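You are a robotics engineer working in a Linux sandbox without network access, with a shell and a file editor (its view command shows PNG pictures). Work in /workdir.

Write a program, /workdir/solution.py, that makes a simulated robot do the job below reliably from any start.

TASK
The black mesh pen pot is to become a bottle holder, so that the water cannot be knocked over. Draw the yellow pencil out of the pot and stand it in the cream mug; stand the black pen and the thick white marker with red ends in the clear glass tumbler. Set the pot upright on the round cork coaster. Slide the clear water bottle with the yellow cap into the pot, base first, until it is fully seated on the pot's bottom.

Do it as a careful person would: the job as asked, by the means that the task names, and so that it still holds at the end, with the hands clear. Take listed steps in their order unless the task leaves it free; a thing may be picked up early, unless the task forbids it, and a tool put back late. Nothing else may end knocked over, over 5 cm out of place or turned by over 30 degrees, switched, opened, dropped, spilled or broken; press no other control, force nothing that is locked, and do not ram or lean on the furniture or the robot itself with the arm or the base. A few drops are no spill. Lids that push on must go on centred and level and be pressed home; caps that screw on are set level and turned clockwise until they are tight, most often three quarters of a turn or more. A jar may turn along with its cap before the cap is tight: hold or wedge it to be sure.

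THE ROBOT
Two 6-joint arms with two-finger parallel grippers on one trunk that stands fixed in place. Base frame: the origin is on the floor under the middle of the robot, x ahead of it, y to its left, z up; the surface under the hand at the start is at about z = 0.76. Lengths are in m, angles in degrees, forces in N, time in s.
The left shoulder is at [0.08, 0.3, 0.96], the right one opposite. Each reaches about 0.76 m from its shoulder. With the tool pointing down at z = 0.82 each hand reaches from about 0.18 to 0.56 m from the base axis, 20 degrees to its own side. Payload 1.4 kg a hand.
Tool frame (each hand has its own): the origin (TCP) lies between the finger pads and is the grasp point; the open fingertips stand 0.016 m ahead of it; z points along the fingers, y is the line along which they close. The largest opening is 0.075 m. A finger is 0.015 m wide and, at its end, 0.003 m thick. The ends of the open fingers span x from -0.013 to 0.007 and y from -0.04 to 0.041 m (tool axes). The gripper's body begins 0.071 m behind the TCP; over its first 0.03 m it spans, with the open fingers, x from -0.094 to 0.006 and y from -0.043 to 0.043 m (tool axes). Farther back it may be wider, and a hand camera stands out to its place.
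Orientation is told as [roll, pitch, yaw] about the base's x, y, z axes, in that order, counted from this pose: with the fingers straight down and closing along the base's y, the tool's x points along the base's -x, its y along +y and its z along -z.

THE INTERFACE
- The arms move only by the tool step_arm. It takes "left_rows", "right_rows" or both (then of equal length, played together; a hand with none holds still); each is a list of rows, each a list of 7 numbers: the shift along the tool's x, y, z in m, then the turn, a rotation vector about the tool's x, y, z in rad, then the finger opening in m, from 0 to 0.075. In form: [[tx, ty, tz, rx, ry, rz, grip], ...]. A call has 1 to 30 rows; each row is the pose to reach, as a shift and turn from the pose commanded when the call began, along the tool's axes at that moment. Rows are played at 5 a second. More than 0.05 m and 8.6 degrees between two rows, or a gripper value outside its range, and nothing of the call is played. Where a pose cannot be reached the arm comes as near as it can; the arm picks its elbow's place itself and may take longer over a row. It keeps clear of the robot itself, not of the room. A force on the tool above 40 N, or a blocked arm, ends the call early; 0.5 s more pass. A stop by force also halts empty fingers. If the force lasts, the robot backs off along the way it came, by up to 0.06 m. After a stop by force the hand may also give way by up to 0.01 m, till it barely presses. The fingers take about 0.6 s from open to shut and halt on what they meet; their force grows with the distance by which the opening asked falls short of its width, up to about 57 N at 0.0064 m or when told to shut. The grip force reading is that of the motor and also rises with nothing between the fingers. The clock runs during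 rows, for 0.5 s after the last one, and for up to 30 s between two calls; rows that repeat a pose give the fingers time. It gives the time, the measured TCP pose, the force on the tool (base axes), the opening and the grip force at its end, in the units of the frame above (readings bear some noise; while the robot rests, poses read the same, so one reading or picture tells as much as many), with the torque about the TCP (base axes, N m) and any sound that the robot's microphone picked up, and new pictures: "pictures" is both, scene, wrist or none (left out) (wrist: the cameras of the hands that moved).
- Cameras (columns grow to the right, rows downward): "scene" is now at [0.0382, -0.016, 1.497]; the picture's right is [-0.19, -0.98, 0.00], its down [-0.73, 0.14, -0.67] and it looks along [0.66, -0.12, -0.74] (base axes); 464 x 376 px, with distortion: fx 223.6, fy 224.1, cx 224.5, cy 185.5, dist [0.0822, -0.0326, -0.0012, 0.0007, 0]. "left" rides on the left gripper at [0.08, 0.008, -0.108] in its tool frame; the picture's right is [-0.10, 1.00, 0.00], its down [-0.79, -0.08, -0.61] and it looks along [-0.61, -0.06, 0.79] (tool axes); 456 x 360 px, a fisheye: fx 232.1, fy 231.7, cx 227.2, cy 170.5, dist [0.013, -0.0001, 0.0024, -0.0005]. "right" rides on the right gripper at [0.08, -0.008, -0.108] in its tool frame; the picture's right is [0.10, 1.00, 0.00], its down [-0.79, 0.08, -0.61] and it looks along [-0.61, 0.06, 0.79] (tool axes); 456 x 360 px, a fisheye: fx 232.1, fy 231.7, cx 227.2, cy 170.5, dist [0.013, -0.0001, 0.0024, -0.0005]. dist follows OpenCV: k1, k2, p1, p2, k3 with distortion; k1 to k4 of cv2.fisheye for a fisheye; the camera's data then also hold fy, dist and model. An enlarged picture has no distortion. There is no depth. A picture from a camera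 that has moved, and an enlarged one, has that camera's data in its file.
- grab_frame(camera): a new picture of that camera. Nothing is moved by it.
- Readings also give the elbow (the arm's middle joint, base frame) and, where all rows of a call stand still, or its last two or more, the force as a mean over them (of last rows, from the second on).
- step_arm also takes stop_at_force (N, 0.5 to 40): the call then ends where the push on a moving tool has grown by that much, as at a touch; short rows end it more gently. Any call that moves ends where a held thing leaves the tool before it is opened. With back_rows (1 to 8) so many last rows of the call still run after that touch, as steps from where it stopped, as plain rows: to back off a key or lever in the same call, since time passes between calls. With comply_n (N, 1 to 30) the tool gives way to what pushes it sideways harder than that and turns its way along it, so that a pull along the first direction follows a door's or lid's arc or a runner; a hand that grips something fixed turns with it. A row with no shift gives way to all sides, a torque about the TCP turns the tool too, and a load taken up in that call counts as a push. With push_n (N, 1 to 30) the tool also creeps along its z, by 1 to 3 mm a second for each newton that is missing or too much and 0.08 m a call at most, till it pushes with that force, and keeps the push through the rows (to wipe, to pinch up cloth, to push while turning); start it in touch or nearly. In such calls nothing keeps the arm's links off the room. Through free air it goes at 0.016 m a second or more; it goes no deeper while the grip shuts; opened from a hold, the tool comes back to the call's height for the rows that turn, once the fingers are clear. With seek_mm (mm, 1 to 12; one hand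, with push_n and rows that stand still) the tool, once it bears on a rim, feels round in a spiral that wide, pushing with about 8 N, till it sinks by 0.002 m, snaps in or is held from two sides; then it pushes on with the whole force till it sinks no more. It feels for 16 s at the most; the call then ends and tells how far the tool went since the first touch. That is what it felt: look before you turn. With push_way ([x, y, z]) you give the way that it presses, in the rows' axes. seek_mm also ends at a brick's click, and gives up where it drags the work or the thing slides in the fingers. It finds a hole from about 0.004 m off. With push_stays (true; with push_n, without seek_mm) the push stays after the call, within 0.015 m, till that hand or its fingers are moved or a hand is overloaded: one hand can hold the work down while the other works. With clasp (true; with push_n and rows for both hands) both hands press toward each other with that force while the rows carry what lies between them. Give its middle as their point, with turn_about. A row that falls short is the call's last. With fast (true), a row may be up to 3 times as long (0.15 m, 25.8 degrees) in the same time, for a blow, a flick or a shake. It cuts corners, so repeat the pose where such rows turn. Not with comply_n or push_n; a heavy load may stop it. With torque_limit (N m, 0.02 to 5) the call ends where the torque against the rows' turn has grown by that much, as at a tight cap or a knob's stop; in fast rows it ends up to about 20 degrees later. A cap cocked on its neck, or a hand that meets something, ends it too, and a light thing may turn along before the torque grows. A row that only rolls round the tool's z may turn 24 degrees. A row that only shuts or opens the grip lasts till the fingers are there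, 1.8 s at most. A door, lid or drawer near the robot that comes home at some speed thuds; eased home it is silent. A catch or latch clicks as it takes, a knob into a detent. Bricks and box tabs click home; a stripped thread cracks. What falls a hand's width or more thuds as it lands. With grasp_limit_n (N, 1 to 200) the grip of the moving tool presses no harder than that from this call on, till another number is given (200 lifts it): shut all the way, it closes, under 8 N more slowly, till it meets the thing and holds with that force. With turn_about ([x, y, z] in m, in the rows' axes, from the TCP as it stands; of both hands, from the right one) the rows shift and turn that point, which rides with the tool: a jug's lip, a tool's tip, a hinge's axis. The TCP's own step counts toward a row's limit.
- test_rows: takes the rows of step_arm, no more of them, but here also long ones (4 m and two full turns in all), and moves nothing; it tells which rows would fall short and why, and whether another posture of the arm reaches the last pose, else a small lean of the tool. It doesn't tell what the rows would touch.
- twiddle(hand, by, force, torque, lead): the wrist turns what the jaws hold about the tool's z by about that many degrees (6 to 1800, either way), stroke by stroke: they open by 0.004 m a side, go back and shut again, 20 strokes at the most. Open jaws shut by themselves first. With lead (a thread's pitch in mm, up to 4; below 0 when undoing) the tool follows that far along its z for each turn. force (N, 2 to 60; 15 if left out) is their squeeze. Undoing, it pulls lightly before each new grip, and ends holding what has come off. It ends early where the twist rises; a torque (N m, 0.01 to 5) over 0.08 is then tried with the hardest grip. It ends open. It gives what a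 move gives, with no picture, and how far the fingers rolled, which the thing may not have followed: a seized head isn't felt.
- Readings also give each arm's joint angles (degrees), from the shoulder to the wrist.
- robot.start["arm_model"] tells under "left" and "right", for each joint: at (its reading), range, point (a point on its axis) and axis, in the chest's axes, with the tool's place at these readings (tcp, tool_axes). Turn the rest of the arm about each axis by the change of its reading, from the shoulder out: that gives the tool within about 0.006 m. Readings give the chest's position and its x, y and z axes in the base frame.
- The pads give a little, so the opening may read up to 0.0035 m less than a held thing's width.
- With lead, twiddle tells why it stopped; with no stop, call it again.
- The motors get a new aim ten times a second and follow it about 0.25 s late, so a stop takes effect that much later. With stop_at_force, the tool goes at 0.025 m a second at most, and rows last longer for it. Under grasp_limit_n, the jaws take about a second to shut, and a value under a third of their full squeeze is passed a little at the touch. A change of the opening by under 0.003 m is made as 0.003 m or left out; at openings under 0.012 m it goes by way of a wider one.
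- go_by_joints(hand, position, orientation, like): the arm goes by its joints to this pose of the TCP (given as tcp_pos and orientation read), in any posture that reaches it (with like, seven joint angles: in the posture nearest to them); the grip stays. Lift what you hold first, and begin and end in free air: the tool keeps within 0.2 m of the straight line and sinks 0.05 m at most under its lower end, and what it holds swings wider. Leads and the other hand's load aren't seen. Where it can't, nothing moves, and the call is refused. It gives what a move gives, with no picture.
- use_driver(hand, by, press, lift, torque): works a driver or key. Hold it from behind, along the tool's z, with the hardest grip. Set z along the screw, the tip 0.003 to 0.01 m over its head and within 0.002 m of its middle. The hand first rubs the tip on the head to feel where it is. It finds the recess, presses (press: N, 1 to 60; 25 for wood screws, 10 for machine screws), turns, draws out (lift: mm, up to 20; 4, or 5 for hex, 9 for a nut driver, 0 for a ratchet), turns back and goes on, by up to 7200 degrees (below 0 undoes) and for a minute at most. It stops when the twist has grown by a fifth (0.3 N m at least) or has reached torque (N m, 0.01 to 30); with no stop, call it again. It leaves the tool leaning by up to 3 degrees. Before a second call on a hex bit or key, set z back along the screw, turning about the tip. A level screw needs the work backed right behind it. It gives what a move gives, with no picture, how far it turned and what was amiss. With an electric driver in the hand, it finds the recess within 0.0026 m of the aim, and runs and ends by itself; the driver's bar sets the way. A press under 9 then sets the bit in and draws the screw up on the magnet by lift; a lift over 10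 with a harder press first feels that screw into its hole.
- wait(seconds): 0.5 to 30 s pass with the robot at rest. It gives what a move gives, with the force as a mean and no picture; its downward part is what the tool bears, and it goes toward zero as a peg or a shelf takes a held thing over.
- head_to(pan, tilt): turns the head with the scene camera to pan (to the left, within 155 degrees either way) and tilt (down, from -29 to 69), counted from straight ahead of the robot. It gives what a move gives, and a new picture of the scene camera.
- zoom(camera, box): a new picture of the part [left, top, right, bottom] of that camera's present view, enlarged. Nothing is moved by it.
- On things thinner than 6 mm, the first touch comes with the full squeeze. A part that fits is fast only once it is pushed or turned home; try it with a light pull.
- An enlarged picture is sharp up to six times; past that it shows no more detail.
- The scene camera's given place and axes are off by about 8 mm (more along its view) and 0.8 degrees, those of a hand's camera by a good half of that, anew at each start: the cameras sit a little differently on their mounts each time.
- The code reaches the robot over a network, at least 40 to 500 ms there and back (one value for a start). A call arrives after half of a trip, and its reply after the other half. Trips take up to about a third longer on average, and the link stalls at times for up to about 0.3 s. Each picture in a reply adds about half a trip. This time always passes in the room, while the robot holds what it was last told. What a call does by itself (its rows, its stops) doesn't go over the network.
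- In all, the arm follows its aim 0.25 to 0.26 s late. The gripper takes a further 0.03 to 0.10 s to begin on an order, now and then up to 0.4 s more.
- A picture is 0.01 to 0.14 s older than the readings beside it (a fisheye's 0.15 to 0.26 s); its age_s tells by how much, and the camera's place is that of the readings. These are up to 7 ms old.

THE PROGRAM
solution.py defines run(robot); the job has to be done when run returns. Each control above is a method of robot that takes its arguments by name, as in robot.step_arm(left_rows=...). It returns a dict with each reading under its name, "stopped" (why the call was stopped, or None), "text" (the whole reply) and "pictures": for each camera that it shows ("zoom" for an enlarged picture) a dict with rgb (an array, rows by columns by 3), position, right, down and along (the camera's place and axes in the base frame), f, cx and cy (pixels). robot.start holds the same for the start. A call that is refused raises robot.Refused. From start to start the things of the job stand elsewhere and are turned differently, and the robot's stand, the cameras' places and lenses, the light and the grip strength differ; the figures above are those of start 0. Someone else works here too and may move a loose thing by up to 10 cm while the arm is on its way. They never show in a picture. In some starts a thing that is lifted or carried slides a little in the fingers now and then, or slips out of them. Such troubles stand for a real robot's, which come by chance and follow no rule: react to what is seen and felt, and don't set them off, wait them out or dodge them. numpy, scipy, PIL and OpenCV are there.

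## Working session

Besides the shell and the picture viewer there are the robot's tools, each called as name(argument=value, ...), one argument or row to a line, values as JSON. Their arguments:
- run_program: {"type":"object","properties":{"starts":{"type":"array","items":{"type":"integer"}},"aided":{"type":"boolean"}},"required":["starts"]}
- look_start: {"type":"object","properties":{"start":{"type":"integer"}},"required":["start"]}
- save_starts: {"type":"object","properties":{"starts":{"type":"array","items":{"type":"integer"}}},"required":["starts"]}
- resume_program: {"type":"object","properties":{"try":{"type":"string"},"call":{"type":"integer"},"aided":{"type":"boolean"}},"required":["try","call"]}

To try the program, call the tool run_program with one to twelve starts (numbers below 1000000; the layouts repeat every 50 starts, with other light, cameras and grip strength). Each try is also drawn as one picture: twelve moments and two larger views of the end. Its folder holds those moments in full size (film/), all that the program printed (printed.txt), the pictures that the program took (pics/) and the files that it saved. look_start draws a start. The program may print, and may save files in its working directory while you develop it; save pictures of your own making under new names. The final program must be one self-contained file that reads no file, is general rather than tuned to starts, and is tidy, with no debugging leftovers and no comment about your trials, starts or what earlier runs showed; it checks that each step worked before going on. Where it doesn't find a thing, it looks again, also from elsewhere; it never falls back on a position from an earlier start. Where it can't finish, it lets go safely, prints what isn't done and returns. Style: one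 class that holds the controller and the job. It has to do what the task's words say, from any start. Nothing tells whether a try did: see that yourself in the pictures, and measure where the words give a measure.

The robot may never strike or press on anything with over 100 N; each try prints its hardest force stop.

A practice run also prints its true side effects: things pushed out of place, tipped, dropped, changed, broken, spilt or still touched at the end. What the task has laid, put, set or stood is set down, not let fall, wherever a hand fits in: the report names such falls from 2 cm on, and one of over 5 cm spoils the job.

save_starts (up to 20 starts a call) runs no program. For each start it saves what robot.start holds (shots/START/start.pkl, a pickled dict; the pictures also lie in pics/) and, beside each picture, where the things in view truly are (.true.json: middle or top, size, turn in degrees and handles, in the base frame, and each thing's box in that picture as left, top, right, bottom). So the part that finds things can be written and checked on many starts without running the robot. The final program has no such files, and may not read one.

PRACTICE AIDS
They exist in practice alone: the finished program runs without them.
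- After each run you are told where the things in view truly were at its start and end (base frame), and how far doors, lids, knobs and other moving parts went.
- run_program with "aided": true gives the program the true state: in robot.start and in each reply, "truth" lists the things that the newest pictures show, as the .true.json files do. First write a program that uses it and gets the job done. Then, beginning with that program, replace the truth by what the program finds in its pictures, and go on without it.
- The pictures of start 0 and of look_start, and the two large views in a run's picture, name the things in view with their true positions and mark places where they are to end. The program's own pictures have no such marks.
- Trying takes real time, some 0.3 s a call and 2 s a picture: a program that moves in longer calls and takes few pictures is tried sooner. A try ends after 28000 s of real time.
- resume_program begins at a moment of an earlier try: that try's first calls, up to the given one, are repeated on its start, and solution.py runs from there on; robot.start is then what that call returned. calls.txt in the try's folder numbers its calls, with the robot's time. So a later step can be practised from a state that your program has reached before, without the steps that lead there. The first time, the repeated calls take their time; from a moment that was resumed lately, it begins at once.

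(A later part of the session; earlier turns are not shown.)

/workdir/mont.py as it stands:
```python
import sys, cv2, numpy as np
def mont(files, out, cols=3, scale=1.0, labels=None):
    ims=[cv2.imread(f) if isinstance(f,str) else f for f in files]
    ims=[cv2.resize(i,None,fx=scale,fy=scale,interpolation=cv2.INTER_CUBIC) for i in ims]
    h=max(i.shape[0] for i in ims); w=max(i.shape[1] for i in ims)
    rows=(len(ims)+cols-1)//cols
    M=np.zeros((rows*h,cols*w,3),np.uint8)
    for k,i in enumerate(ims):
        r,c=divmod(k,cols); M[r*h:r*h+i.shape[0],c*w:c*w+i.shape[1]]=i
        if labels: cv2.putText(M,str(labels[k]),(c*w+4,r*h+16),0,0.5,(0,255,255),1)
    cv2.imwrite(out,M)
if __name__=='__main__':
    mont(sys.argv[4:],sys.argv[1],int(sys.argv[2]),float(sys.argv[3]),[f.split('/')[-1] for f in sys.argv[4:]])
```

```bash
cd /workdir && sed -n 1,420p src/d_job.py
```

```text
class BottleHolderJob:
    """Controls the robot and does the job."""

    def __init__(self, robot):
        self.robot = robot
        self.arms = {}
        for index, hand in enumerate(SIDES):
            self.arms[hand] = Record(
                chain=make_chain(robot.start['arm_model'][hand], robot.start['chest position']),
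                faults=6 + len(FAULT_SPREAD) * index + np.arange(len(FAULT_SPREAD)),
                opening=OPEN, lead=np.zeros(6), drag=np.zeros(6), load=0.0, mount=None, learnt_at=None,
                held=None, in_hand=None, origin=None, refuges=[])
        self.take_readings(robot.start)
        for arm in self.arms.values():
            arm.command = arm.reading
        # The scene camera's error and both arms' faults, as a Kalman filter knows them.
        self.belief = np.zeros(6 + 2 * len(FAULT_SPREAD))
        self.doubt = np.diag(np.r_[SCENE_SPREAD, FAULT_SPREAD, FAULT_SPREAD] ** 2)
        self.desk = self.scene = None
        self.things = {}    # name: frame, for what has been seen and is not in a hand
        self.failures = []  # the plans that went wrong
        self.calibrated = self.in_order = False     # in order: the hands are empty and all has just been seen

    # ------------------------------------------------------------ moving

    def take_readings(self, reply):
        for hand, arm in self.arms.items():
            spin = Rotation.from_euler('xyz', reply[f'{hand}_orientation'], degrees=True).as_matrix()
            arm.reading = pose(reply[f'{hand}_tcp_pos'], spin @ aim(0, 90))
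            arm.joints = np.radians(reply[f'{hand}_joint angles'])[JOINTS]
            arm.gap = reply[f'{hand}_finger_gap']

    def fault_effects(self, hand, joints):
        arm = self.arms[hand]
        return fault_effects(arm.chain, joints, arm.load)

    def tool(self, hand):
        """Where the tool truly is."""
        arm = self.arms[hand]
        return nudged(arm.reading, self.belief[arm.faults] @ self.fault_effects(hand, arm.joints))

    def solve(self, hand, tools):
        """For true tool poses: the readings and joint angles that go with them, and the reach to spare."""
        arm = self.arms[hand]
        joints, _ = inverse(arm.chain, tools)
        readings = nudged(tools, -self.belief[arm.faults] @ self.fault_effects(hand, joints))
        joints, miss = inverse(arm.chain, readings, joints)
        corners = forward(arm.chain, joints)[1][:, 1:4]
        slack = norm(np.diff(corners, axis=1)).sum(1) - norm(corners[:, 2] - corners[:, 0])
        return readings, joints, np.where(miss < 5e-4, slack - 0.006, -1)

    def play(self, hand, commands, **options):
        """Sends poses as rows. A call that is stopped is a setback."""
        arm = self.arms[hand]
        for first in range(0, len(commands), 30):
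            part = commands[first:first + 30]
            steps = np.linalg.inv(arm.command) @ part
            rows = np.c_[pos(steps), turn_of(axes_of(steps)), np.full(len(part), arm.opening)]
            reply = self.robot.step_arm(**{f'{hand}_rows': rows.tolist()}, **options)
            self.take_readings(reply)
            name, arm.command = arm.held, part[-1]
            if arm.gap < 0.001:
                arm.held, arm.load = None, 0.0
            if reply['stopped']:    # the command became the measured pose, and a loaded arm has sunk below that
                sag = trailing(arm.chain, arm.joints, arm.load, 0)
                sunk = (pos(arm.command) - pos(arm.reading))[2] / max(sag[2], 0.001) - 1
                arm.command = nudged(arm.reading, np.clip(sunk, 0, 1) * sag)
            if name and not arm.held:
                raise RuntimeError(f'the {name} slipped out of the fingers')
            if reply['stopped']:
                raise RuntimeError(f"the {hand} arm {reply['stopped']}")

    def follow(self, hand, waypoints, pace=0.03, unload=False):
        """Goes through true tool poses on straight lines, about pace m a row; may leave its load at the last."""
        arm, stops = self.arms[hand], [self.tool(hand), *waypoints]
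        tools = np.concatenate([stops[0][None]] + [ease(a, b, pace) for a, b in zip(stops, stops[1:])])
        readings, joints, _ = self.solve(hand, tools)
        drag = [arm.drag]
        for step in np.diff(joints, axis=0):
            drag.append(np.clip(drag[-1] + step / 0.002, -1, 1))
        arm.drag, commands = drag[-1], [arm.command]
        for goal in nudged(readings, arm.lead + trailing(arm.chain, joints, arm.load, np.array(drag)))[1:]:
            commands += [*glide(commands[-1], goal, max(1.5 * pace, 0.008), 8)]
        if unload:
            commands += [*glide(commands[-1], readings[-1], 0.012, 4)]
            arm.load = 0.0
        self.play(hand, np.array(commands[1:] + commands[-1:]))

    def lead_on(self, hand, goal, gains=(0.7, 0.7, 0.45, 0.7, 0.7, 0.7)):
        """Leads the command on by what the soft joints have left to go."""
        arm, most = self.arms[hand], np.repeat([0.025, 0.06], 3)
        arm.lead = np.clip(arm.lead + step_between(self.tool(hand), goal) * gains, -most, most)

    def settle(self, hand, goal, tolerance=0.0012):
        for _ in range(4):
            if norm(step_between(self.tool(hand), goal) * [1, 1, 0.5, 0.15, 0.15, 0.15]) < tolerance:
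                return
            self.lead_on(hand, goal)
            self.follow(hand, [goal], 0.01)

    def lower(self, hand, goal):
        """Brings the held thing straight down in short moves, the shorter while it is off its line.

        Tells whether it got there; it gives up where the thing comes to rest on the way.
        """
        arm, lead, stalls = self.arms[hand], self.arms[hand].lead, 0
        aimed = height = (pos(self.tool(hand)) - pos(goal))[2]
        while aimed > 0.001:
            off = norm((pos(self.tool(hand) @ arm.in_hand) - pos(goal @ arm.in_hand))[:2])
            aimed = max(aimed - np.interp(off, (0.001, 0.003), (0.012, 0.003)), height - 0.015, 0)
            self.follow(hand, [shifted(goal, aimed * UP)], 0.004)
            self.lead_on(hand, shifted(goal, aimed * UP))
            before, height = height, (pos(self.tool(hand)) - pos(goal))[2]
            stalls = stalls + 1 if height > max(aimed + 0.008, before - 0.002) else 0
            if stalls == 3:
                arm.lead = lead
                return False
        return True

    def set_fingers(self, hand, opening, force=30):
        arm = self.arms[hand]
        arm.opening = opening
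        self.play(hand, np.array([arm.command] * 3), grasp_limit_n=force)

    # ------------------------------------------------------------ planning

    def parts(self, hand):
        arm = self.arms[hand]
        return arm_parts(arm.chain, arm.joints, self.tool(hand), arm.gap)

    def gaps(self, hand, tools, opening, load=None, apart=()):
        """For tool poses: the gap to the table or the other hand, and to each thing; -1 where out of reach.

        load: spheres of a held thing in the tool frame, which may touch the table and the things in apart.
        """
        flat = tools.reshape(-1, 4, 4)
        _, joints, spare = self.solve(hand, flat)
        reachable = spare > 0
        gaps = np.full((len(flat), len(self.things) + 1), -1.0)
        if reachable.any():
            flat = flat[reachable]
            bare = loaded = np.concatenate(arm_parts(self.arms[hand].chain, joints[reachable], flat, opening), 1)
            if load is not None:
                held = np.concatenate([carry(flat, load[:, :3]), np.tile(load[:, 3:], (len(flat), 1, 1))], -1)
                loaded = np.concatenate([bare, held], 1)
            lowest = bare if apart else loaded
            partner = carry(self.tool(OTHER[hand]), PARTNER_MIDDLES)
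            room = np.minimum(lowest[..., 2] - TABLE, norm(lowest[..., None, :3] - partner).min(-1) - 0.1)
            gaps[reachable] = np.transpose(
                [(room - lowest[..., 3]).min(1)]
                + [thing_gap(KINDS[name], frame, bare if name in apart else loaded)
                   for name, frame in self.things.items()])
        return gaps.reshape(*tools.shape[:-2], -1)

    def crowding(self, gaps, room=0.012):
        """The cost of coming near things along a way (the last axis but one); pens yield to a nudge."""
        least, firm = gaps.min(-2), np.array([True] + [name not in PENS for name in self.things])
        allowed = np.r_[0.002, np.where(firm[1:], -0.0005, -0.004)]
        cost = (np.maximum(room - least, 0) / 0.004) ** 2
        cost += np.where(firm, 40, 15) * np.exp(-np.maximum(least, 0) / 0.003)
        return cost.sum(-1) + 1e3 * (least < allowed).any(-1) + 1e5 * (least.min(-1) < -0.5)

    def load_of(self, name, in_hand):
        spheres = thing_spheres(KINDS[name])
        return np.c_[carry(in_hand, spheres[:, :3]), spheres[:, 3]]

    def route(self, hand, start, goal):
        """The cheapest of some ways between two poses, over and around the things."""
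        arm = self.arms[hand]
        load = self.load_of(arm.held, arm.in_hand) if arm.held else None

        def raised(tool, level, back):
            inward = unit((arm.chain.points[0] - pos(tool)) * [1, 1, 0])
            return shifted(tool, max(level - pos(tool)[2], 0) * UP + back * inward)
        ways = [[goal]]
        middle = nudged(start, step_between(start, goal) / 2)
        for level, back in grid((0, 0.95, 0.99, 1.03, 1.07, 1.11), (0, 0.05, 0.11)):
            ways += [[raised(start, level, back), raised(goal, level, back), goal],
                     [raised(start, level, back), goal], [raised(goal, level, back), goal],
                     [raised(middle, level, back), goal], [raised(middle, level, -back), goal]]
        tracks = [np.concatenate([glide(a, b, 0.015, 6) for a, b in zip([start] + way, way)]) for way in ways]
        gaps = self.gaps(hand, np.concatenate([start[None]] + tracks), max(arm.gap, arm.opening), load)
        gaps = gaps[1:] + np.clip(0.004 - gaps[0], 0, 0.03) * (gaps[0] > -0.5)
        costs = [self.crowding(gap, 0.02) + self.crowding(gap[:, None], 0.03).clip(0, 60).sum() / 20 + 0.3 * len(gap)
                 for gap in np.split(gaps, np.cumsum([len(track) for track in tracks])[:-1])]
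        if min(costs) > 1e3:
            raise RuntimeError(f'no free way for the {hand} arm')
        return ways[int(np.argmin(costs))]

    def travel(self, hand, goal):
        arm = self.arms[hand]
        arm.lead = arm.lead / 2
        pace = (0.015 if arm.load > 2 else 0.02) if arm.held else 0.035
        self.follow(hand, self.route(hand, self.tool(hand), goal), pace)

    def strain(self, hand, name, tools):
        """The cost of holding a thing at tool poses: with the arm stretched, or far behind its command."""
        readings, joints, spare = self.solve(hand, tools)
        weight = KINDS[name].weight
        behind = norm(pos(readings) - pos(tools) + trailing(self.arms[hand].chain, joints, weight, 0)[:, :3])
        return (1e5 * (spare <= 0) + weight * (np.maximum(0.04 - spare, 0) / 0.015) ** 2
                + (np.maximum(behind - 0.044, 0) / 0.005) ** 2)

    def ways_round(self, hand, name, frames, grips):
        """Tool poses for each grip, turned round the axis of each frame, with their indices and awkwardness."""
        which, grip, spin = grid(range(len(frames)), range(len(grips)), range(0, 360, 8)).T
        tools = frames[which] @ pose(np.zeros(3), turn(np.outer(np.radians(spin), UP))) @ grips[grip]
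        outward = unit((pos(tools) - self.arms[hand].chain.points[0]) * [1, 1, 0])
        sideways = np.degrees(np.arcsin((axes_of(tools)[..., 2] * np.cross(UP, outward)).sum(-1)))
        widest = 80 if name == 'bottle' else 55     # a wrist that is bent sideways sags less
        keep = (np.abs(sideways) < widest) & ((axes_of(tools)[..., 2] * outward).sum(-1) > -0.1)
        return tools[keep], which[keep], grip[keep], (sideways[keep] / 25) ** 2

    def stand_off(self, tools):
        """The poses from which a thing is approached, and to which the hand withdraws."""
        return shifted(tools, 0.035 * (UP - axes_of(tools)[..., 2]))

    def approach_gaps(self, hand, tools, opening):
        step = pos(self.stand_off(tools)) - pos(tools)
        return self.gaps(hand, np.stack([shifted(tools, share * step) for share in (0, 0.15, 0.4, 1)], 1), opening)

    def opening_for(self, name):
        return width_of(name) + (0.013 if name in ('pen', 'marker') else 0.022)

    def depth_in(self, holder):
        """How far a thing has to rise to be well clear of what it stands in."""
        return 0.03 if holder not in HOLDERS else length_of(holder) - floor_of(holder) + 0.024

    def way_out(self, name):
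        """The shift that draws a thing clear of its holder, between its own axis and the vertical."""
        holder = self.holder_of(name)
        way = UP + axes_of(self.things[name])[:, 2] * (holder is not None)
        return self.depth_in(holder) * way / way[2]

    def seats(self, hand, name, holder):
        """The frames in which a thing may be left in or on a holder (None: the table), and their costs."""
        if holder is None:
            steps = grid((0, 0.05, 0.1), (-0.1, -0.05, 0, 0.05, 0.1), [0])
            feet = (pos(self.arms[hand].origin) + steps) * [1, 1, 0] + TABLE * UP
            lying = upright(feet + 0.02 * UP, heading(180))
            return lying if name in PENS else upright(feet), 300 * norm(steps)
        floor = pos(self.things[holder]) + floor_of(holder) * UP
        if name not in PENS:
            return upright(floor)[None], np.zeros(1)
        lean, way = grid((8, 14, 20), range(0, 360, 45)).T
        depth, slope = length_of(holder) - floor_of(holder), np.tan(np.radians(lean))
        out = KINDS[holder].bore / 1000 - radius_of(name) - 0.003 - depth * slope
        return (upright(floor + out[:, None] * heading(way) + 0.003 * UP, unit(slope[:, None] * heading(way) + UP)),
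                (lean - 8) / 3)

    def placings(self, hand, name, holder, grips):
        """Tool poses that set a thing down, the grip that each goes with, and their costs."""
        seats, dislike = self.seats(hand, name, holder)
        tools, seat, grip, cost = self.ways_round(hand, name, seats, grips)
        rise = self.depth_in(holder) * UP
        cost += dislike[seat] + self.strain(hand, name, shifted(tools, rise))
        tools, grip, cost = tools[cost < 1e5], grip[cost < 1e5], cost[cost < 1e5]
        for index in set(grip):
            mine = np.flatnonzero(grip == index)
            way = np.stack([shifted(tools[mine], share * rise) for share in (0, 0.15, 0.5, 1)], 1)
            load = self.load_of(name, np.linalg.inv(grips[index]))
            down = self.gaps(hand, way, width_of(name), load, (holder, GOALS.get(holder)))
            away = self.gaps(hand, way, self.opening_for(name))
            cost[mine] += self.crowding(np.concatenate([down, away], 1), 0.02)
        return tools, grip, cost

    def plan_pick(self, name, holder):
        """The best hand and grip to take a thing, such that it can also be set down."""
        best = Record(cost=np.inf)
        grips, dislike = grips_for(name)
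        failures = [plan for plan in self.failures if plan.name == name]
        for plan in failures:
            dislike[plan.grip] += 10
        for hand in SIDES:
            arm = self.arms[hand]
            arm.origin = self.things.pop(name)
            _, grip, cost = self.placings(hand, name, holder, grips)
            self.things[name] = arm.origin
            later = np.array([cost[grip == index].min(initial=1e5) for index in range(len(grips))])
            plan = self.plan_grasp(hand, name, grips, dislike + later + 8 * sum(old.hand == hand for old in failures))
            best = plan if plan.cost < best.cost else best
        return best

    def plan_grasp(self, hand, name, grips, extra, like=None, loyalty=0):
        """The best tool pose on a thing, with an extra cost for each grip and for turning away from like."""
        tools, _, grip, cost = self.ways_round(hand, name, self.things[name][None], grips)
        cost += extra[grip] + self.strain(hand, name, shifted(tools, self.way_out(name)))
        shut = self.gaps(hand, tools[:, None], width_of(name))
        shut[..., 1 + list(self.things).index(name)] = 1
        cost += self.crowding(np.concatenate([self.approach_gaps(hand, tools, self.opening_for(name)), shut], 1))
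        if like is not None:
            cost += loyalty * np.minimum(norm(step_between(like, tools)[:, 3:]), 1)
        best = cost.argmin()
        return Record(name=name, hand=hand, tool=tools[best], cost=cost[best], grips=grips, extra=extra,
                      grip=grip[best])

    # ------------------------------------------------------------ looking

    def watch(self, hand, point, post=POSTS[0]):
        """Takes a hand out of the way, with its camera facing a point."""
        place = post * [1, SIDES[hand], 1]
        sight = unit(point - place + [0.09, -0.06 * SIDES[hand], 0])
        azimuth, dip = np.clip(azimuth_of(sight), -38, 38), np.clip(tilt_of(sight) - 76, 26, 60)
        self.travel(hand, pose(place, aim(azimuth, dip)))

    def learn(self, hand, view, reach):
        """Finds a hand camera's true place by the table's grain, and from that the arm's faults."""
        arm = self.arms[hand]
        effects, reading = self.fault_effects(hand, arm.joints), arm.reading
        view.pose = self.tool(hand) @ arm.mount
        match = register(self.desk, view, reach)
        if match is None:
            return False
        local = arm.faults[:6]
        fade = np.ones(len(self.belief))
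        fade[local] = 0 if arm.learnt_at is None else np.exp(-norm(arm.joints - arm.learnt_at) / 0.6)
        belief, doubt = self.belief * fade, self.doubt * np.outer(fade, fade)
        doubt[local, local] += (1 - 0.95 * fade[local] ** 2) * FAULT_SPREAD[:6] ** 2

        def predict(step):
            state = belief + step
            camera = nudged(reading, state[arm.faults] @ effects) @ arm.mount
            return project(view, on_table(nudged(self.scene.pose, state[:6]), match[0]), camera)
        step, doubt = fit_pixels(predict, match[1], match[2], doubt)
        if step[local] @ (step[local] / FAULT_SPREAD[:6] ** 2) > 60:
            return False
        self.belief, self.doubt, arm.learnt_at = belief + step, doubt, arm.joints
        self.desk.view.pose = nudged(self.scene.pose, self.belief[:6])
        return True

    def scene_mosaic(self):
        (f, _), (cx, cy), (height, width) = self.scene.focal, self.scene.centre, self.scene.rgb.shape[:2]
        half = 0.28 * f * np.array([1, height / width])
        middles = grid((cx - 0.5 * f, cx, cx + 0.5 * f), (cy - 0.24 * f, cy + 0.18 * f))
        return mosaic([self.enlarged('scene', middle, half) for middle in middles])

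    def enlarged(self, camera, middle, half):
        box = [int(n) for n in (*(middle - half), *(middle + half))]
        return make_view(self.robot.zoom(camera=camera, box=box)['pictures']['zoom'])

    def calibrate(self):
        """Shows both hand cameras the table from some poses, and works out where cameras and tools truly are."""
        shots = {hand: [] for hand in SIDES}
        for hand, side in SIDES.items():
            back = shifted(self.tool(hand), [-0.02, 0, 0])
            self.follow(hand, [back, pose([min(pos(back)[0], 0.44), 0.3 * side, 1.02], aim(0, 75))], 0.02)
        for x, y, z, azimuth, dip in CALIBRATION_POSES:
            for hand, side in SIDES.items():
                self.follow(hand, [pose([x, y * side, z], aim(azimuth * side, dip))], 0.035)
                view = make_view(self.robot.grab_frame(camera=hand)['pictures'][hand])
                shots[hand].append((view, self.arms[hand].reading, self.arms[hand].joints))
        reply = self.robot.head_to(pan=0, tilt=52)
        self.scene = make_view(reply['pictures']['scene'])
        self.desk = make_desk(self.scene_mosaic())
        for hand, arm in self.arms.items():
            views = [make_view(self.robot.start['pictures'][hand])] + [shot[0] for shot in shots[hand]]
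            arm.mount = fit_mount(views, np.linalg.inv(shots[hand][0][1]) @ views[1].pose)
        for index in np.roll(range(len(CALIBRATION_POSES)), 1):
            for hand, arm in self.arms.items():
                view, arm.reading, arm.joints = shots[hand][index]
                self.learn(hand, view, 36 if arm.learnt_at is None else 16)
        self.take_readings(reply)
        if any(arm.learnt_at is None for arm in self.arms.values()):
            raise RuntimeError("a hand's camera could not be matched to the table")
        self.doubt[:6], self.doubt[:, :6] = 0, 0
        self.calibrated = True

    def close_up(self, camera, point, radius):
        """An enlarged view of the room round a point, or None if the camera does not face it."""
        if camera == 'scene':
            given, true = self.scene.pose, self.desk.view.pose
            whole = Record(**{**vars(self.scene), 'pose': true})
        else:
            arm = self.arms[camera]
            whole = make_view(self.robot.grab_frame(camera=camera)['pictures'][camera])
            given = whole.pose
            if norm(arm.joints - arm.learnt_at) > 0.01:
                self.learn(camera, whole, 8)
            true = whole.pose = self.tool(camera) @ arm.mount
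        size, distance = np.array(whole.rgb.shape[1::-1]), norm(point - pos(true))
        half = np.clip(whole.focal[0] * np.arctan(radius / distance), size[0] / 12, size[1] / 2.6)
        middle = project(whole, point)
        if np.any(np.abs(middle - size / 2) > size / 2 + half / 2):
            return None
        view = self.enlarged(camera, np.clip(middle, half, size - half - 1), half)
        view.pose = true @ np.linalg.inv(given) @ view.pose
        hide(view, self.parts('left') + self.parts('right'), distance + 0.02)
        return view

    def look(self, point, radius=0.13):
        views = [self.close_up(camera, point, radius) for camera in (*SIDES, 'scene')]
        return [view for view in views if view is not None]

    def holder_of(self, name):
        """What a thing stands in or on, if anything."""
        frame = self.things.get(name)
        if frame is None or tilt_of(axes_of(frame)[:, 2]) > 60:
            return None
        for holder in HOLDERS if name in PENS else {'pot': ['coaster'], 'bottle': ['pot']}.get(name, []):
            if holder in self.things and norm((pos(frame) - pos(self.things[holder]))[:2]) < radius_of(holder):
                return holder
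        return None

    def unblocked(self, name, views, frame):
        """The views, less what the plainer upright things hide of a thing that is thought to be at a frame."""
        plainer = STANDING[1:STANDING.index(name)] if name in STANDING else ()
        if name not in self.things and frame is not None and name in STANDING:
            plainer = ('bottle', 'mug')
        blockers = [outline_of(other, self.things[other]) for other in plainer
                    if other in self.things and other != 'coaster']

        def in_front(part, view):
            distance = np.inf if frame is None else norm((pos(frame) - pos(view.pose))[:2])
            return norm((part[0, :3] - pos(view.pose))[:2]) < distance + 0.09
        return [veiled(view, name, [part for part in blockers if in_front(part, view)]) for view in views]

    def find_standing(self, name, views, spots):
        """The best place for an upright thing among spots on the table, or on what it is to stand on."""
```

```bash
cd /workdir && sed -n '421,$p' src/d_job.py
```

```text
        base = GOALS.get(name)
        rivals = [other for other in STANDING[:STANDING.index(name)]
                  if other in self.things and name not in ('coaster', GOALS.get(other))]

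        def place(spots):
            feet, penalty = np.c_[spots, np.full(len(spots), TABLE)], np.zeros(len(spots))
            if base in self.things:
                on_base = norm(spots - pos(self.things[base])[:2]) < radius_of(base)
                feet[on_base, 2] = pos(self.things[base])[2] + floor_of(base)
            for other in rivals:
                apart = norm(spots - pos(self.things[other])[:2])
                penalty += 9 * (apart < radius_of(name) + radius_of(other) - 0.015)
            return pose(feet), penalty
        rough = best_fit(name, views, place, spots, 2)
        return best_fit(name, views, place, square(pos(rough.frame), 0.004, 0.0004), 0)

    def find_inside(self, name, holder, views):
        """The best place for a pen that stands in a holder."""
        floor = pos(self.things[holder]) + floor_of(holder) * UP
        depth, room = length_of(holder) - floor_of(holder), KINDS[holder].bore / 1000 - radius_of(name)

        def place(guesses):
            foot, rim = guesses[:, :3], np.c_[guesses[:, 3:], np.full(len(guesses), depth)]
            penalty = (100 * np.maximum(norm(foot[:, :2]) - room - 0.004, 0) + 0.05 * (foot[:, 2] / 0.002) ** 2
                       + 100 * np.maximum(norm(rim[:, :2]) - room - 0.003, 0))
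            return upright(floor + foot, unit(rim - foot)), penalty
        guesses = np.random.default_rng(0).uniform(-1, 1, (20000, 5)) * [room, room, 0.002, room, room] * 1.05
        return best_fit(name, views, place, guesses[place(guesses)[1] < 0.05], 10)

    def find_held(self, hand, views):
        """Measures how a thing sits in the fingers, where it may have slid or swung."""
        arm, tool = self.arms[hand], self.tool(hand)
        spread = np.array([0.009, 0.0015, 0.009, 0.025, 0.1, 0.025])

        def place(steps):
            return (tool @ pose(steps[:, :3], turn(steps[:, 3:])) @ arm.in_hand,
                    0.03 * np.log1p((steps / spread) ** 2).sum(1))
        noise = np.random.default_rng(0).standard_normal((9000, 6)) * spread
        fit = best_fit(arm.held, self.unblocked(arm.held, views, tool @ arm.in_hand), place,
                       noise * np.repeat([0.3, 1, 2], 3000)[:, None], 14, 0.9 * KINDS[arm.held].sure)
        if fit.quality >= 0.8:
            arm.in_hand = np.linalg.inv(tool) @ fit.frame
        return fit.quality >= 0.8

    def update_standing(self, name, views, spots):
        """Finds an upright thing again; less evidence will do where it was last seen. Tells if it was found."""
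        before = self.things.get(name)
        views = self.unblocked(name, views, before)
        fit = self.find_standing(name, views, spots)
        if before is not None and norm(pos(fit.frame) - pos(before)) > 0.01:
            stay = self.find_standing(name, views, square(pos(before), 0.006, 0.002))
            near = norm(pos(fit.frame) - pos(before)) < 0.03
            if fit.quality < max(1, stay.quality + (0 if near else 0.4)):
                fit = stay
        found = fit.quality >= (0.55 if before is not None and norm(pos(fit.frame) - pos(before)) < 0.012 else 1)
        if found:
            for other in PENS:
                if self.holder_of(other) == name:
                    self.things[other] = shifted(self.things[other], pos(fit.frame) - pos(before))
            self.things[name] = fit.frame
        return found

    def update_pen(self, name, views, holders):
        """Finds a pen again in one of some holders. Tells if it was found."""
        views, before = self.unblocked(name, views, None), self.holder_of(name)
        best = 1
        for holder in holders:
            fit = self.find_inside(name, holder, views)
            if fit.quality + 0.35 * (holder == before) > best:
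                best, self.things[name] = fit.quality + 0.35 * (holder == before), fit.frame
        return best > 1

    def find_anywhere(self, name, views):
        if name in PENS:
            return self.update_pen(name, views, [holder for holder in ('pot', GOALS[name]) if holder in self.things])
        return self.update_standing(name, views, grid(np.arange(0.28, 0.92, 0.0025), np.arange(-0.5, 0.55, 0.0025)))

    def take_stock(self):
        """With the hands out of the way, finds all things afresh; for those it misses it looks from elsewhere."""
        middle = np.array([0.55, 0.05, 0.82])
        for hand in SIDES:
            self.watch(hand, middle)
        views = [self.scene_mosaic()]
        views[0].pose = self.desk.view.pose
        hide(views[0], self.parts('left') + self.parts('right'), 1.0)
        missing = [name for name in STANDING if not self.find_anywhere(name, views) and name != 'stand'] + [*PENS]
        for index, post in enumerate(POSTS):
            for hand in SIDES:
                if index:
                    self.watch(hand, middle, post)
                views += filter(None, [self.close_up(hand, middle + [0, 0.07, 0.03], 0.24)])
            missing = [name for name in missing if not self.find_anywhere(name, views)]
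            if 'coaster' in missing and self.holder_of('pot'):
                missing.remove('coaster')
            if not missing:
                break
        for name in missing:
            self.things.pop(name, None)
        for name in ('coaster', 'pot', 'bottle'):
            if name in self.things and self.holder_of('pot'):
                self.update_standing(name, views, square(pos(self.things[name]), 0.015, 0.0025))
        for hand in SIDES if index else ():
            self.watch(hand, middle)

    def check_round(self, name, height, radius=0.14):
        """Looks closely at a thing and updates all near it. Gives the views, and whether the thing was found."""
        holder = self.holder_of(name) if name in PENS else name
        point = pos(self.things[name]) + height * UP
        views, found = self.look(point, radius), {}
        for other in STANDING[1:]:
            if other in self.things and (other == holder or norm((pos(self.things[other]) - point)[:2]) < 0.16):
                found[other] = self.update_standing(other, views, square(pos(self.things[other]), 0.115, 0.0025))
        for other in PENS:
            if holder and self.holder_of(other) == holder:
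                found[other] = self.update_pen(other, views, [holder])
        return views, found[name]

    def has_risen(self, holder):
        """Whether a holder has come along with what is being drawn out of it."""
        stood, waist = self.things[holder], np.r_[length_of(holder) / 2 * UP, 1]
        views = self.unblocked(holder, self.look((stood @ waist)[:3]), stood)
        steps = np.random.default_rng(0).standard_normal((8000, 6)) * [0.012, 0.012, 0.025, 0.12, 0.12, 0]
        fit = best_fit(holder, views, lambda some: (nudged(stood, some), 0.5 * np.abs(some[:, 2])),
                       steps * np.repeat([0.2, 1], 4000)[:, None], 8)
        return fit.quality > 0.8 and ((fit.frame - stood) @ waist)[2] > 0.014

    # ------------------------------------------------------------ the job

    def line_up(self, plan):
        """Brings the open hand before a thing, following it if it was moved. Gives the plan that then holds."""
        name, hand = plan.name, plan.hand
        for attempt in range(6):
            start = self.stand_off(plan.tool)
            self.travel(hand, start)
            self.settle(hand, start, 0.003)
            if not (self.check_round(name, 0.1)[1] or self.check_round(name, 0.1, 0.26)[1]):
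                raise RuntimeError(f'the {name} is not where it was')
            plan = self.plan_grasp(hand, name, plan.grips, plan.extra, plan.tool, 10 + 60 * attempt)
            if plan.cost > 1e3:
                raise RuntimeError(f'there is no room to take the {name}')
            change = step_between(start, self.stand_off(plan.tool))
            if norm(change[:3]) < 0.015 and norm(change[3:]) < 0.3:
                return plan
        raise RuntimeError(f'the {name} does not stay in place')

    def pick(self, plan):
        name, hand, arm = plan.name, plan.hand, self.arms[plan.hand]
        self.watch(OTHER[hand], pos(self.things[name]) + 0.08 * UP)
        self.set_fingers(hand, self.opening_for(name))
        plan = self.line_up(plan)
        self.failures.append(plan)      # till it has worked
        start = self.stand_off(plan.tool)
        halfway = nudged(start, 0.4 * step_between(start, plan.tool))
        self.follow(hand, [start, halfway], 0.008)
        self.settle(hand, halfway, 0.0015)
        self.follow(hand, [plan.tool], 0.006)
        self.settle(hand, plan.tool, 0.002)
        self.set_fingers(hand, 0.0)
        if abs(arm.gap - width_of(name)) > 0.004 + 0.07 * width_of(name):
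            self.set_fingers(hand, self.opening_for(name))
            self.follow(hand, [start], 0.008)
            raise RuntimeError(f'the fingers missed the {name}')
        way_out, source = self.way_out(name), self.holder_of(name)
        arm.refuges = [holder for holder in (source, GOALS[name]) if holder in self.things]
        arm.origin = self.things.pop(name)
        arm.in_hand = np.linalg.inv(self.tool(hand)) @ arm.origin
        if name != 'pot':
            arm.in_hand[1, 3] -= (arm.in_hand @ [0, 0, pos(plan.grips[plan.grip])[2], 1])[1]
        arm.held, arm.load = name, KINDS[name].weight
        if source in HOLDERS:
            self.follow(hand, [shifted(plan.tool, 0.4 * way_out)], 0.008)
            if self.has_risen(source):
                self.follow(hand, [plan.tool], 0.006)
                self.set_down(hand, plan.tool)
                raise RuntimeError(f'the {source} came along with the {name}')
        self.follow(hand, [shifted(plan.tool, way_out)], 0.01)
        self.settle(hand, shifted(plan.tool, way_out), 0.004)

    def plan_place(self, hand, holder):
        arm = self.arms[hand]
        tools, _, cost = self.placings(hand, arm.held, holder, np.linalg.inv(arm.in_hand)[None])
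        if len(cost):
            change = step_between(self.tool(hand), shifted(tools, self.depth_in(holder) * UP))
            cost += 3 * norm(change[:, 3:]) + 30 * norm(change[:, :3])
        if cost.min(initial=1e5) > 1e3:
            raise RuntimeError(f'there is no room to set the {arm.held} down')
        return tools[cost.argmin()]

    def hover(self, hand, holder):
        """Lines the held thing up over its holder, following that if it was moved. Gives the pose to set it down."""
        name, rise, trusted = self.arms[hand].held, self.depth_in(holder) * UP, False
        goal = self.plan_place(hand, holder)
        for _ in range(6):
            above = shifted(goal, rise)
            self.travel(hand, above)
            self.settle(hand, above, 0.003)
            views, found = self.check_round(holder, 0.08 if name == 'pot' else 0.13)
            self.find_held(hand, views)
            if not (found or trusted):
                inward = unit((self.arms[hand].chain.points[0] - pos(above)) * [1, 1, 0])
                self.travel(hand, shifted(above, 0.09 * inward + 0.07 * (UP + [0, SIDES[hand], 0])))
                trusted = self.check_round(holder, 0.08, 0.24)[1]
                if not trusted:
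                    raise RuntimeError(f'the {holder} is not where it was')
            if name == 'bottle' and not self.holder_of('pot'):
                raise RuntimeError('the pot has left the coaster')
            goal = self.plan_place(hand, holder)
            change = step_between(self.tool(hand), shifted(goal, rise))
            if norm(change[:3]) < 0.015 and norm(change[3:]) < 0.2:
                return goal
        raise RuntimeError(f'the {name} could not be lined up with the {holder}')

    def place(self, hand, holder):
        """Puts the held thing in or on its holder; where it catches on the rim, it tries again a little aside."""
        arm, name = self.arms[hand], self.arms[hand].held
        self.watch(OTHER[hand], pos(self.things[holder]) + 0.14 * UP)
        for aside in ASIDE:
            goal = shifted(self.hover(hand, holder), aside)
            above = shifted(goal, self.depth_in(holder) * UP)
            self.follow(hand, [above], 0.006)
            self.settle(hand, above, 0.002)
            if self.lower(hand, shifted(goal, 0.012 * UP)):
                self.find_held(hand, self.check_round(holder, 0.07)[0])
                gap = self.way_to_floor(hand, holder)
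                if norm(gap[:2]) < (0.03 if name in PENS else 0.012) and -0.04 < gap[2] < 0.005:
                    return self.set_down(hand, shifted(self.tool(hand), gap if name == 'pot' else gap * UP))
            self.follow(hand, [above], 0.007)
        raise RuntimeError(f'the {name} does not go into its place')

    def way_to_floor(self, hand, holder):
        """The shift from the foot of the held thing to the middle of a holder's floor."""
        return pos(self.things[holder]) + floor_of(holder) * UP - pos(self.tool(hand) @ self.arms[hand].in_hand)

    def set_down(self, hand, goal):
        """Lowers the held thing till its support bears it, and lets go."""
        arm, share = self.arms[hand], self.arms[hand].load / 4
        self.lower(hand, shifted(goal, 0.006 * UP))
        height = 1.0
        for _ in range(8):
            before, height = height, pos(self.tool(hand))[2] - pos(goal)[2]
            if arm.load < 0.01 and (before - height < 0.001 or height < -0.003):
                break
            arm.load = max(arm.load - share, 0)
            self.follow(hand, [shifted(goal, (min(height, 0) - 0.002) * UP)], 0.003)
            self.lead_on(hand, goal, (0.6, 0.6, 0, 0, 0, 0))
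        self.let_go(hand)

    def let_go(self, hand):
        """Takes all strain off the arm, opens the fingers and rises."""
        arm, name = self.arms[hand], self.arms[hand].held
        arm.lead, arm.drag, arm.load = np.zeros(6), np.zeros(6), 0.0
        self.play(hand, glide(arm.command, arm.reading, 0.004, 1))
        self.things[name], arm.held = self.tool(hand) @ arm.in_hand, None
        self.set_fingers(hand, self.opening_for(name))
        self.follow(hand, [shifted(self.tool(hand), 0.05 * UP)], 0.008)

    def put_aside(self, hand):
        """Sets the held thing down in one go: a bottle that is partly in the pot there, else on the table."""
        arm, tool = self.arms[hand], self.tool(hand)
        over = 'pot' in self.things and norm((pos(tool) - pos(self.things['pot']))[:2]) < radius_of('pot')
        if arm.held == 'bottle' and over and self.way_to_floor(hand, 'pot')[2] > -0.078:
            goal = shifted(tool, self.way_to_floor(hand, 'pot') * UP)
            self.follow(hand, [goal], 0.008, unload=True)
        else:
            clear, goal = shifted(tool, 0.03 * UP), self.plan_place(hand, None)
            way = self.route(hand, clear, shifted(goal, self.depth_in(None) * UP))
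            self.follow(hand, [clear, *way, shifted(goal, 0.01 * UP), goal], 0.03, unload=True)
        if (pos(self.tool(hand)) - pos(goal))[2] > 0.02:
            arm.load = KINDS[arm.held].weight
            if 'pot' in self.things:
                self.check_round('pot', 0.05, 0.2)
            raise RuntimeError(f'the {arm.held} does not come down')
        self.let_go(hand)

    def free_hands(self):
        """Stands a held pen in the next holder that is left to try; puts any other held thing aside."""
        for hand, arm in self.arms.items():
            if arm.held in PENS and arm.refuges:
                self.place(hand, arm.refuges.pop(0))
            elif arm.held:
                self.put_aside(hand)

    def is_done(self, name, holder):
        if self.holder_of(name) != holder or name != 'pot':
            return self.holder_of(name) == holder
        inside = ['pot', 'bottle'] if self.holder_of('bottle') else ['pot']
        middle = np.mean([pos(self.things[other]) for other in inside], 0)
        return norm((middle - pos(self.things[holder]))[:2]) < (0.017 if 'bottle' in inside else 0.01)

    def undone(self):
        steps = [{name: holder for name, holder in step.items() if not self.is_done(name, holder)} for step in STEPS]
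        return [step for step in steps if step]

    def do(self, step):
        """Moves one thing of a step to its place; a bottle in the pot first makes way."""
        missing = [name for name in (*step, *step.values()) if name not in self.things]
        if missing:
            raise RuntimeError(f'the {missing[0]} was not found')
        if 'pot' in step and self.holder_of('bottle'):
            step = {'bottle': None}
        plan = min((self.plan_pick(name, holder) for name, holder in step.items()), key=lambda plan: plan.cost)
        if plan.cost > 1e3:
            raise RuntimeError(f'there is no way to move the {plan.name}')
        self.pick(plan)
        if step[plan.name]:
            self.place(plan.hand, step[plan.name])
        else:
            self.put_aside(plan.hand)
        self.failures.pop()

    def attempt(self, action):
        """Tells whether an action went through, and says why if not."""
        try:
            action()
        except (RuntimeError, self.robot.Refused) as setback:
            print(f'Setback: {setback}.')
            return False
        return True

    def advance(self):
        """Does the next thing that is to be done, and looks at what came of it."""
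        if not self.calibrated:
            self.calibrate()
        if not self.in_order:
            self.free_hands()
            self.take_stock()
        self.in_order = False
        if self.undone():
            self.do(self.undone()[0])
            self.take_stock()
        self.in_order = True

    def run(self):
        for _ in range(MOST_ROUNDS):
            if self.attempt(self.advance) and not self.undone():
                print('The job is done.')
                return
        if self.calibrated:
            any(self.attempt(self.free_hands) for _ in range(3))
            self.attempt(self.take_stock)
        for step in self.undone():
            for name, holder in step.items():
                print(f'Not done: the {name} is not in its place at the {holder}.')


def run(robot):
    BottleHolderJob(robot).run()
```

```bash
cd /workdir && cat src/z_dev.py dev/show.py build.sh; head -45 runs/029_start33/dev.txt | cut -c1-200
```

```text
# ---- development logging
import pickle, time, traceback
np.set_printoptions(precision=1, suppress=True, linewidth=220)
RESUME = None
DEV = open('dev.txt', 'w')
def dprint(*a): print(*a, file=DEV, flush=True)
TRUE_NAMES = {'pen pot': 'pot', 'marker pen': 'marker', 'water bottle': 'bottle'}
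_print = print
def print(*a, **k):
    _print(*a, **k)
    if 'file' not in k: _print('PRINT', *a, file=DEV, flush=True)
def mmdeg(s): return np.r_[s[:3] * 1000, np.degrees(s[3:])]
class Spy:
    def __init__(s, r): s.r = r; s.start = r.start; s.Refused = r.Refused; s.n = 0; s.busy = (); s.truth = {}; s.t = 0; s.note(r.start); s.calls = []
    def note(s, rep):
        s.t = rep.get('t', s.t)
        for a in rep.get('truth') or []:
            n = TRUE_NAMES.get(a['name'], a['name'])
            if n == 'lid': s.truth['lid'] = a
            if n in KINDS and 'size' in a and (n != 'pen' or abs(a['size'][0] - 0.142) < 0.0015 and a['size'][1] > 0.0105 and ('pen' in s.truth or a['centre'][2] > 0.8)) and not (n == 'pen' and a['centre'][0] > 0.7 and a['centre'][1] > 0.3):
                if n in s.truth and n not in s.busy and norm(np.subtract(a['centre'], s.truth[n]['centre'])) > 0.006:
                    dprint('   TRUE move', n, np.subtract(a['centre'], s.truth[n]['centre']) * 1000, 'tilt', a['tilt'], 'call', s.n)
                s.truth[n] = a
    def __getattr__(s, k):
        def f(**kw):
            rep = getattr(s.r, k)(**kw); s.n += 1; s.note(rep)
            s.calls.append((k, kw, {a: b for a, b in rep.items() if a not in ('pictures', 'truth')}))
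            if k == 'step_arm' and ('short' in rep['text'] or rep['stopped'] or 'sound' in rep['text'].lower() or 'heard' in rep['text'].lower()): dprint('   TEXT', s.n, ' '.join(l for l in rep['text'].split('\n') if not l.startswith(('left_', 'right_', 'chest', 'head')))[:400])
            return rep
        return f
def run(robot):
    spy = Spy(robot); log = []; t0 = time.time()
    if RESUME:
        L = pickle.load(open('/workdir/runs/%s/log.pkl' % RESUME[0], 'rb')); spy.start = {**L['start'], **robot.start}
    job = BottleHolderJob(spy)
    if RESUME:
        job.belief, job.doubt, job.desk, job.calibrated = L['belief'], L['doubt'], make_desk(L['desk']), True
        job.scene = make_view(robot.grab_frame(camera='scene')['pictures']['scene'])
        job.things = dict([e for e in L['log'] if e.call <= RESUME[1]][-1].things)
        for h, a in job.arms.items():
            m = [m for m in L['moves'] if m[0] == h and m[6] <= RESUME[1]][-1]
            a.mount, a.command, a.learnt_at, a.opening = L['mounts'][h], m[1], a.joints + 0.02, L['calls'][m[6] - 1][1][h + '_rows'][-1][6]
    def wrap(name, after):
        g = getattr(job, name)
        def f(*a, **k):
            r = g(*a, **k); after(r, *a); return r
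        setattr(job, name, f)
    def say(*a): dprint('[%d %.0f/%.0fs]' % (spy.n, spy.t, time.time() - t0), *a)
    def desc(F): return '%s tilt %.0f' % ((pos(F) - TABLE * UP) * 1000, tilt_of(axes_of(F)[:, 2]))
    def tdesc(T): return '%s az %.0f dip %.0f' % (pos(T) * 1000, azimuth_of(axes_of(T)[:, 2]), tilt_of(axes_of(T)[:, 2]) - 90)
    def keep(tag, name, views, extra=None):
        log.append(Record(tag=tag, name=name, call=spy.n, things=dict(job.things), truth=dict(spy.truth), extra=extra, views=[id(v.rgb) for v in views]))
        for v in views: store.setdefault(id(v.rgb), Record(**{**vars(getattr(v, 'base', v)), 'tones': None}))
    store = {}; last = {}
    g_learn = job.learn
    def learn(h, v, reach):
        a = job.tool(h); ok = g_learn(h, v, reach); say('  learn', h, ok, mmdeg(step_between(a, job.tool(h)))); return ok
    job.learn = learn
    wrap('find_standing', lambda r, n, V, s: (say('  stand', n, desc(r.frame), 'q %.2f' % r.quality, len(V), len(s)), keep('standing', n, V, (r.frame, r.quality))))
    wrap('find_inside', lambda r, n, h, V: (say('  inside', n, h, desc(r.frame), 'q %.2f' % r.quality, len(V)), keep('inside', n, V, ((r.frame, r.quality), h))))
    wrap('update_standing', lambda r, n, *a: r or say('  MISS', n))
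    wrap('update_pen', lambda r, n, *a: r or say('  MISS', n))
    wrap('has_risen', lambda r, h: r and say('RISEN', h))
    wrap('lower', lambda r, h, g: say('  lower' if r else 'STALL', mmdeg(step_between(g, job.tool(h))), 'lead', mmdeg(job.arms[h].lead)))
    wrap('let_go', lambda r, h: say('SET DOWN'))
    g_held = job.find_held
    def held(h, V):
        arm = job.arms[h]; a = arm.in_hand; r = g_held(h, V); say('  held', arm.held, 'q %.2f' % quality(arm.held, [veiled(v, arm.held, []) for v in V], job.tool(h) @ arm.in_hand), 'change', mmdeg(step_between(a, arm.in_hand)), desc(job.tool(h) @ arm.in_hand)); keep('held', arm.held, V, (job.tool(h), a, arm.in_hand)); return r
    job.find_held = held
    wrap('plan_grasp', lambda r, *a: say(' plan', r.name, r.hand, 'cost %.1f' % r.cost, tdesc(r.tool)))
    wrap('plan_place', lambda r, *a: say(' plan place', a, tdesc(r)))
    wrap('settle', lambda r, h, goal, *a: say('  settle', mmdeg(step_between(goal, job.tool(h))), 'lead', mmdeg(job.arms[h].lead)))
    def fingers(r, h, o, *a):
        say(' fingers', h, o, 'gap', job.arms[h].gap)
    wrap('set_fingers', fingers)
    g_pick = job.pick
    def pick(plan): spy.busy = (plan.name,); say('PICK', plan.name, plan.hand); g_pick(plan); say('LIFTED gap', job.arms[plan.hand].gap)
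    job.pick = pick
    def truth(n):
        a = spy.truth.get(n); return '' if a is None else 'true %s z %s' % (np.array(a['centre']) * 1000 - [0, 0, 760], a.get('foot_top_z'))
    g_fit = job.find_held
    def held2(h, V): r = g_fit(h, V); n = job.arms[h].held; say('     centre', (job.tool(h) @ job.arms[h].in_hand @ [0, 0, length_of(n) / 2, 1])[:3] * 1000 - [0, 0, 760], truth(n)); return r
    job.find_held = held2
    g_unb = job.unblocked
    def unb(n, V, F):
        W = g_unb(n, V, F)
        for v, w in zip(V, W): w.base = v
        return W
    job.unblocked = unb
    def stock(r): spy.busy = (); say('STOCK', job.undone())
    wrap('take_stock', stock)
    g_play = job.play; moves = []
    def play(h, c, **k):
        arm = job.arms[h]
        try: g_play(h, c, **k)
        finally: moves.append((h, c[-1], arm.reading, arm.joints, arm.held, arm.gap, spy.n, job.tool(h), dict(spy.truth)))
    job.play = play
    if 'inject' in globals(): inject(job, say)
    try: job.run()
    except Exception: dprint(traceback.format_exc()); print('EXC', traceback.format_exc().strip().split('\n')[-1])
    say('END')
    for v in store.values(): v.tones = None
    pickle.dump(dict(log=log, views=store, moves=moves, calls=spy.calls, start={k: v for k, v in robot.start.items() if k != 'pictures'}, desk=job.desk and job.desk.view, belief=job.belief, doubt=job.doubt, mounts={h: getattr(a, 'mount', None) for h, a in job.arms.items()}), open('log.pkl', 'wb'))
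import sys,pickle; sys.path[:0]=['dev','.']
from core import *
from mont import mont
np.set_printoptions(precision=2,suppress=True,linewidth=200)
def load(run): return pickle.load(open(f'runs/{run}/log.pkl','rb'))
def draw(v,things,size=380):
    im=np.ascontiguousarray(v.rgb[...,::-1]).copy()
    if v.hidden is not None: im[v.hidden]=im[v.hidden]*0.7+np.array([70,0,0])
    k=size/im.shape[0]; im=cv2.resize(im,None,fx=k,fy=k,interpolation=cv2.INTER_AREA)
    for n,F in things.items():
        if n in PENS: P=np.array([[0,0,0],[0,0,length_of(n)]])
        else: P=np.vstack([(t[2]+t[3])/1000*heading(np.arange(0,360,20))+t[1]/1000*UP for t in KINDS[n].tubes[::2]]+[radius_of(n)*heading(np.arange(0,360,20))]*(n=='bottle'))
        for u in (project(v,carry(F,P))+.5)*k-.5:
            if np.abs(u).max()<3000: cv2.circle(im,(int(u[0]*8),int(u[1]*8)),20 if n in PENS else 9,(255,255,0),-1,cv2.LINE_AA,3)
    return im
if __name__=='__main__':
    L=load(sys.argv[1]); ims=[]; lab=[]
    for c in map(int,sys.argv[2:]):
        E=[e for e in L['log'] if e.call==c]; e=E[-1]; T=dict(e.things)
        for x in E:
            if x.tag=='held': T[x.name]=x.extra[0]@x.extra[2]
        if e.tag!='held': T[e.name]=e.extra[0] if e.tag=='standing' else e.extra[0][0]
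        for i in e.views: ims.append(draw(L['views'][i],T,int(__import__('os').environ.get('S',380)))); lab.append(c)
    mont(ims,'view/a.png',int(__import__('os').environ.get('C',3)),1,lab)
#!/bin/bash
cd /workdir
cat src/0_head.py src/a_geo.py src/b_cam.py src/c_find.py src/d_job.py > dev/core.py
if [ "$1" = final ]; then cp dev/core.py solution.py; else cat dev/core.py src/z_dev.py > solution.py; fi
python3 -c "import ast;ast.parse(open('solution.py').read())"; wc -l dev/core.py
if [ -n "$2" ]; then sed -i "s/^RESUME = None/RESUME = ('$1', $2)/" solution.py; fi
[25 27/91s]   learn left True [-2.7 -2.8 -4.8  1.7  3.8 -1.8]
[25 27/93s]   learn right True [-1.6 -5.2  9.1 -1.4 -1.2  0.8]
[25 27/95s]   learn left True [-2.6  1.3  2.5  0.5  0.2  0.2]
[25 27/99s]   learn right True [-0.6  0.9 -0.7 -0.3 -0.1 -0.3]
[25 27/104s]   learn left True [-0.7  1.6  1.5  0.2 -0.2  0.1]
[25 27/108s]   learn right True [-1.3  0.4 -1.1 -0.1 -0.2 -0.2]
[25 27/110s]   learn left True [ 0.2 -0.5 -1.3 -0.   0.3  0.2]
[25 27/112s]   learn right True [-0.3 -0.5  0.6 -0.1  0.3 -0.1]
[33 41/148s]   stand stand [807.4  38.9   0. ] tilt 0 q 2.09 1 107520
[33 41/150s]   stand bottle [ 497.9 -141.7    0. ] tilt 0 q 1.57 1 107520
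[33 41/151s]   stand mug [474.6 332.1   0. ] tilt 0 q 1.65 1 107520
[33 41/152s]   stand pot [477.5 125.8   0. ] tilt 0 q 1.09 1 107520
[33 41/153s]   stand coaster [635.9 -40.5   0. ] tilt 0 q 1.65 1 107520
[33 41/153s]   stand tumbler [444.6 -20.    0. ] tilt 0 q 0.54 1 107520
[33 41/153s]   MISS tumbler
[34 41/164s]   learn left True [-0.6  1.4 -0.9 -0.  -0.   0.1]
[36 41/174s]   learn right True [-1.5 -4.3  0.8 -0.   0.2  0. ]
[37 41/184s]   stand tumbler [285.4 532.5   0. ] tilt 0 q 0.65 3 107520
[37 41/184s]   MISS tumbler
[37 41/186s]   inside pencil pot [469.6  95.4   3.3] tilt 9 q 0.25 3
[37 41/187s]   inside pencil mug [469.3 358.2  10. ] tilt 12 q 0.38 3
[37 41/187s]   MISS pencil
[37 41/188s]   inside marker pot [489.6 140.8   2.8] tilt 25 q 0.29 3
[37 41/188s]   MISS marker
[37 41/189s]   inside pen pot [480.8 146.5   2.8] tilt 17 q 0.19 3
[37 41/189s]   MISS pen
[39 53/203s]   learn left True [ 0.5  1.6 -0.2 -0.1  0.1  0.2]
[42 56/217s]   learn right True [-0.2 -1.4  0.2 -0.   0.  -0.3]
[43 56/227s]   stand tumbler [287.1 532.5   0. ] tilt 0 q 0.51 5 107520
[43 56/227s]   MISS tumbler
[43 56/228s]   inside pencil pot [505.3 118.1   2.5] tilt 10 q 0.32 5
[43 56/229s]   inside pencil mug [466.  355.7  10.3] tilt 11 q 0.42 5
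[43 56/229s]   MISS pencil
[43 56/230s]   inside marker pot [489.4 129.9   3.5] tilt 16 q 0.57 5
[43 56/230s]   MISS marker
[43 56/232s]   inside pen pot [483.2 147.6   3. ] tilt 17 q 0.17 5
[43 56/232s]   MISS pen
[45 64/247s]   learn left True [ 0.5  0.1 -0.4  0.2 -0.1 -0. ]
[48 68/257s]   learn right True [ 0.6  1.4 -0.4 -0.1 -0.   0. ]
[49 68/268s]   stand tumbler [287.1 532.5   0. ] tilt 0 q 0.51 7 107520
[49 68/268s]   MISS tumbler
[49 68/270s]   inside pencil pot [505.2 115.9   1. ] tilt 13 q 0.27 7
[49 68/272s]   inside pencil mug [467.6 359.1  11.4] tilt 12 q 0.36 7
[49 68/272s]   MISS pencil
[49 68/273s]   inside marker pot [495.3 147.4   3.1] tilt 24 q 0.57 7
```

```bash
cd /workdir && S=900 C=1 python3 dev/show.py 029_start33 33
```

```text
(no output)
```

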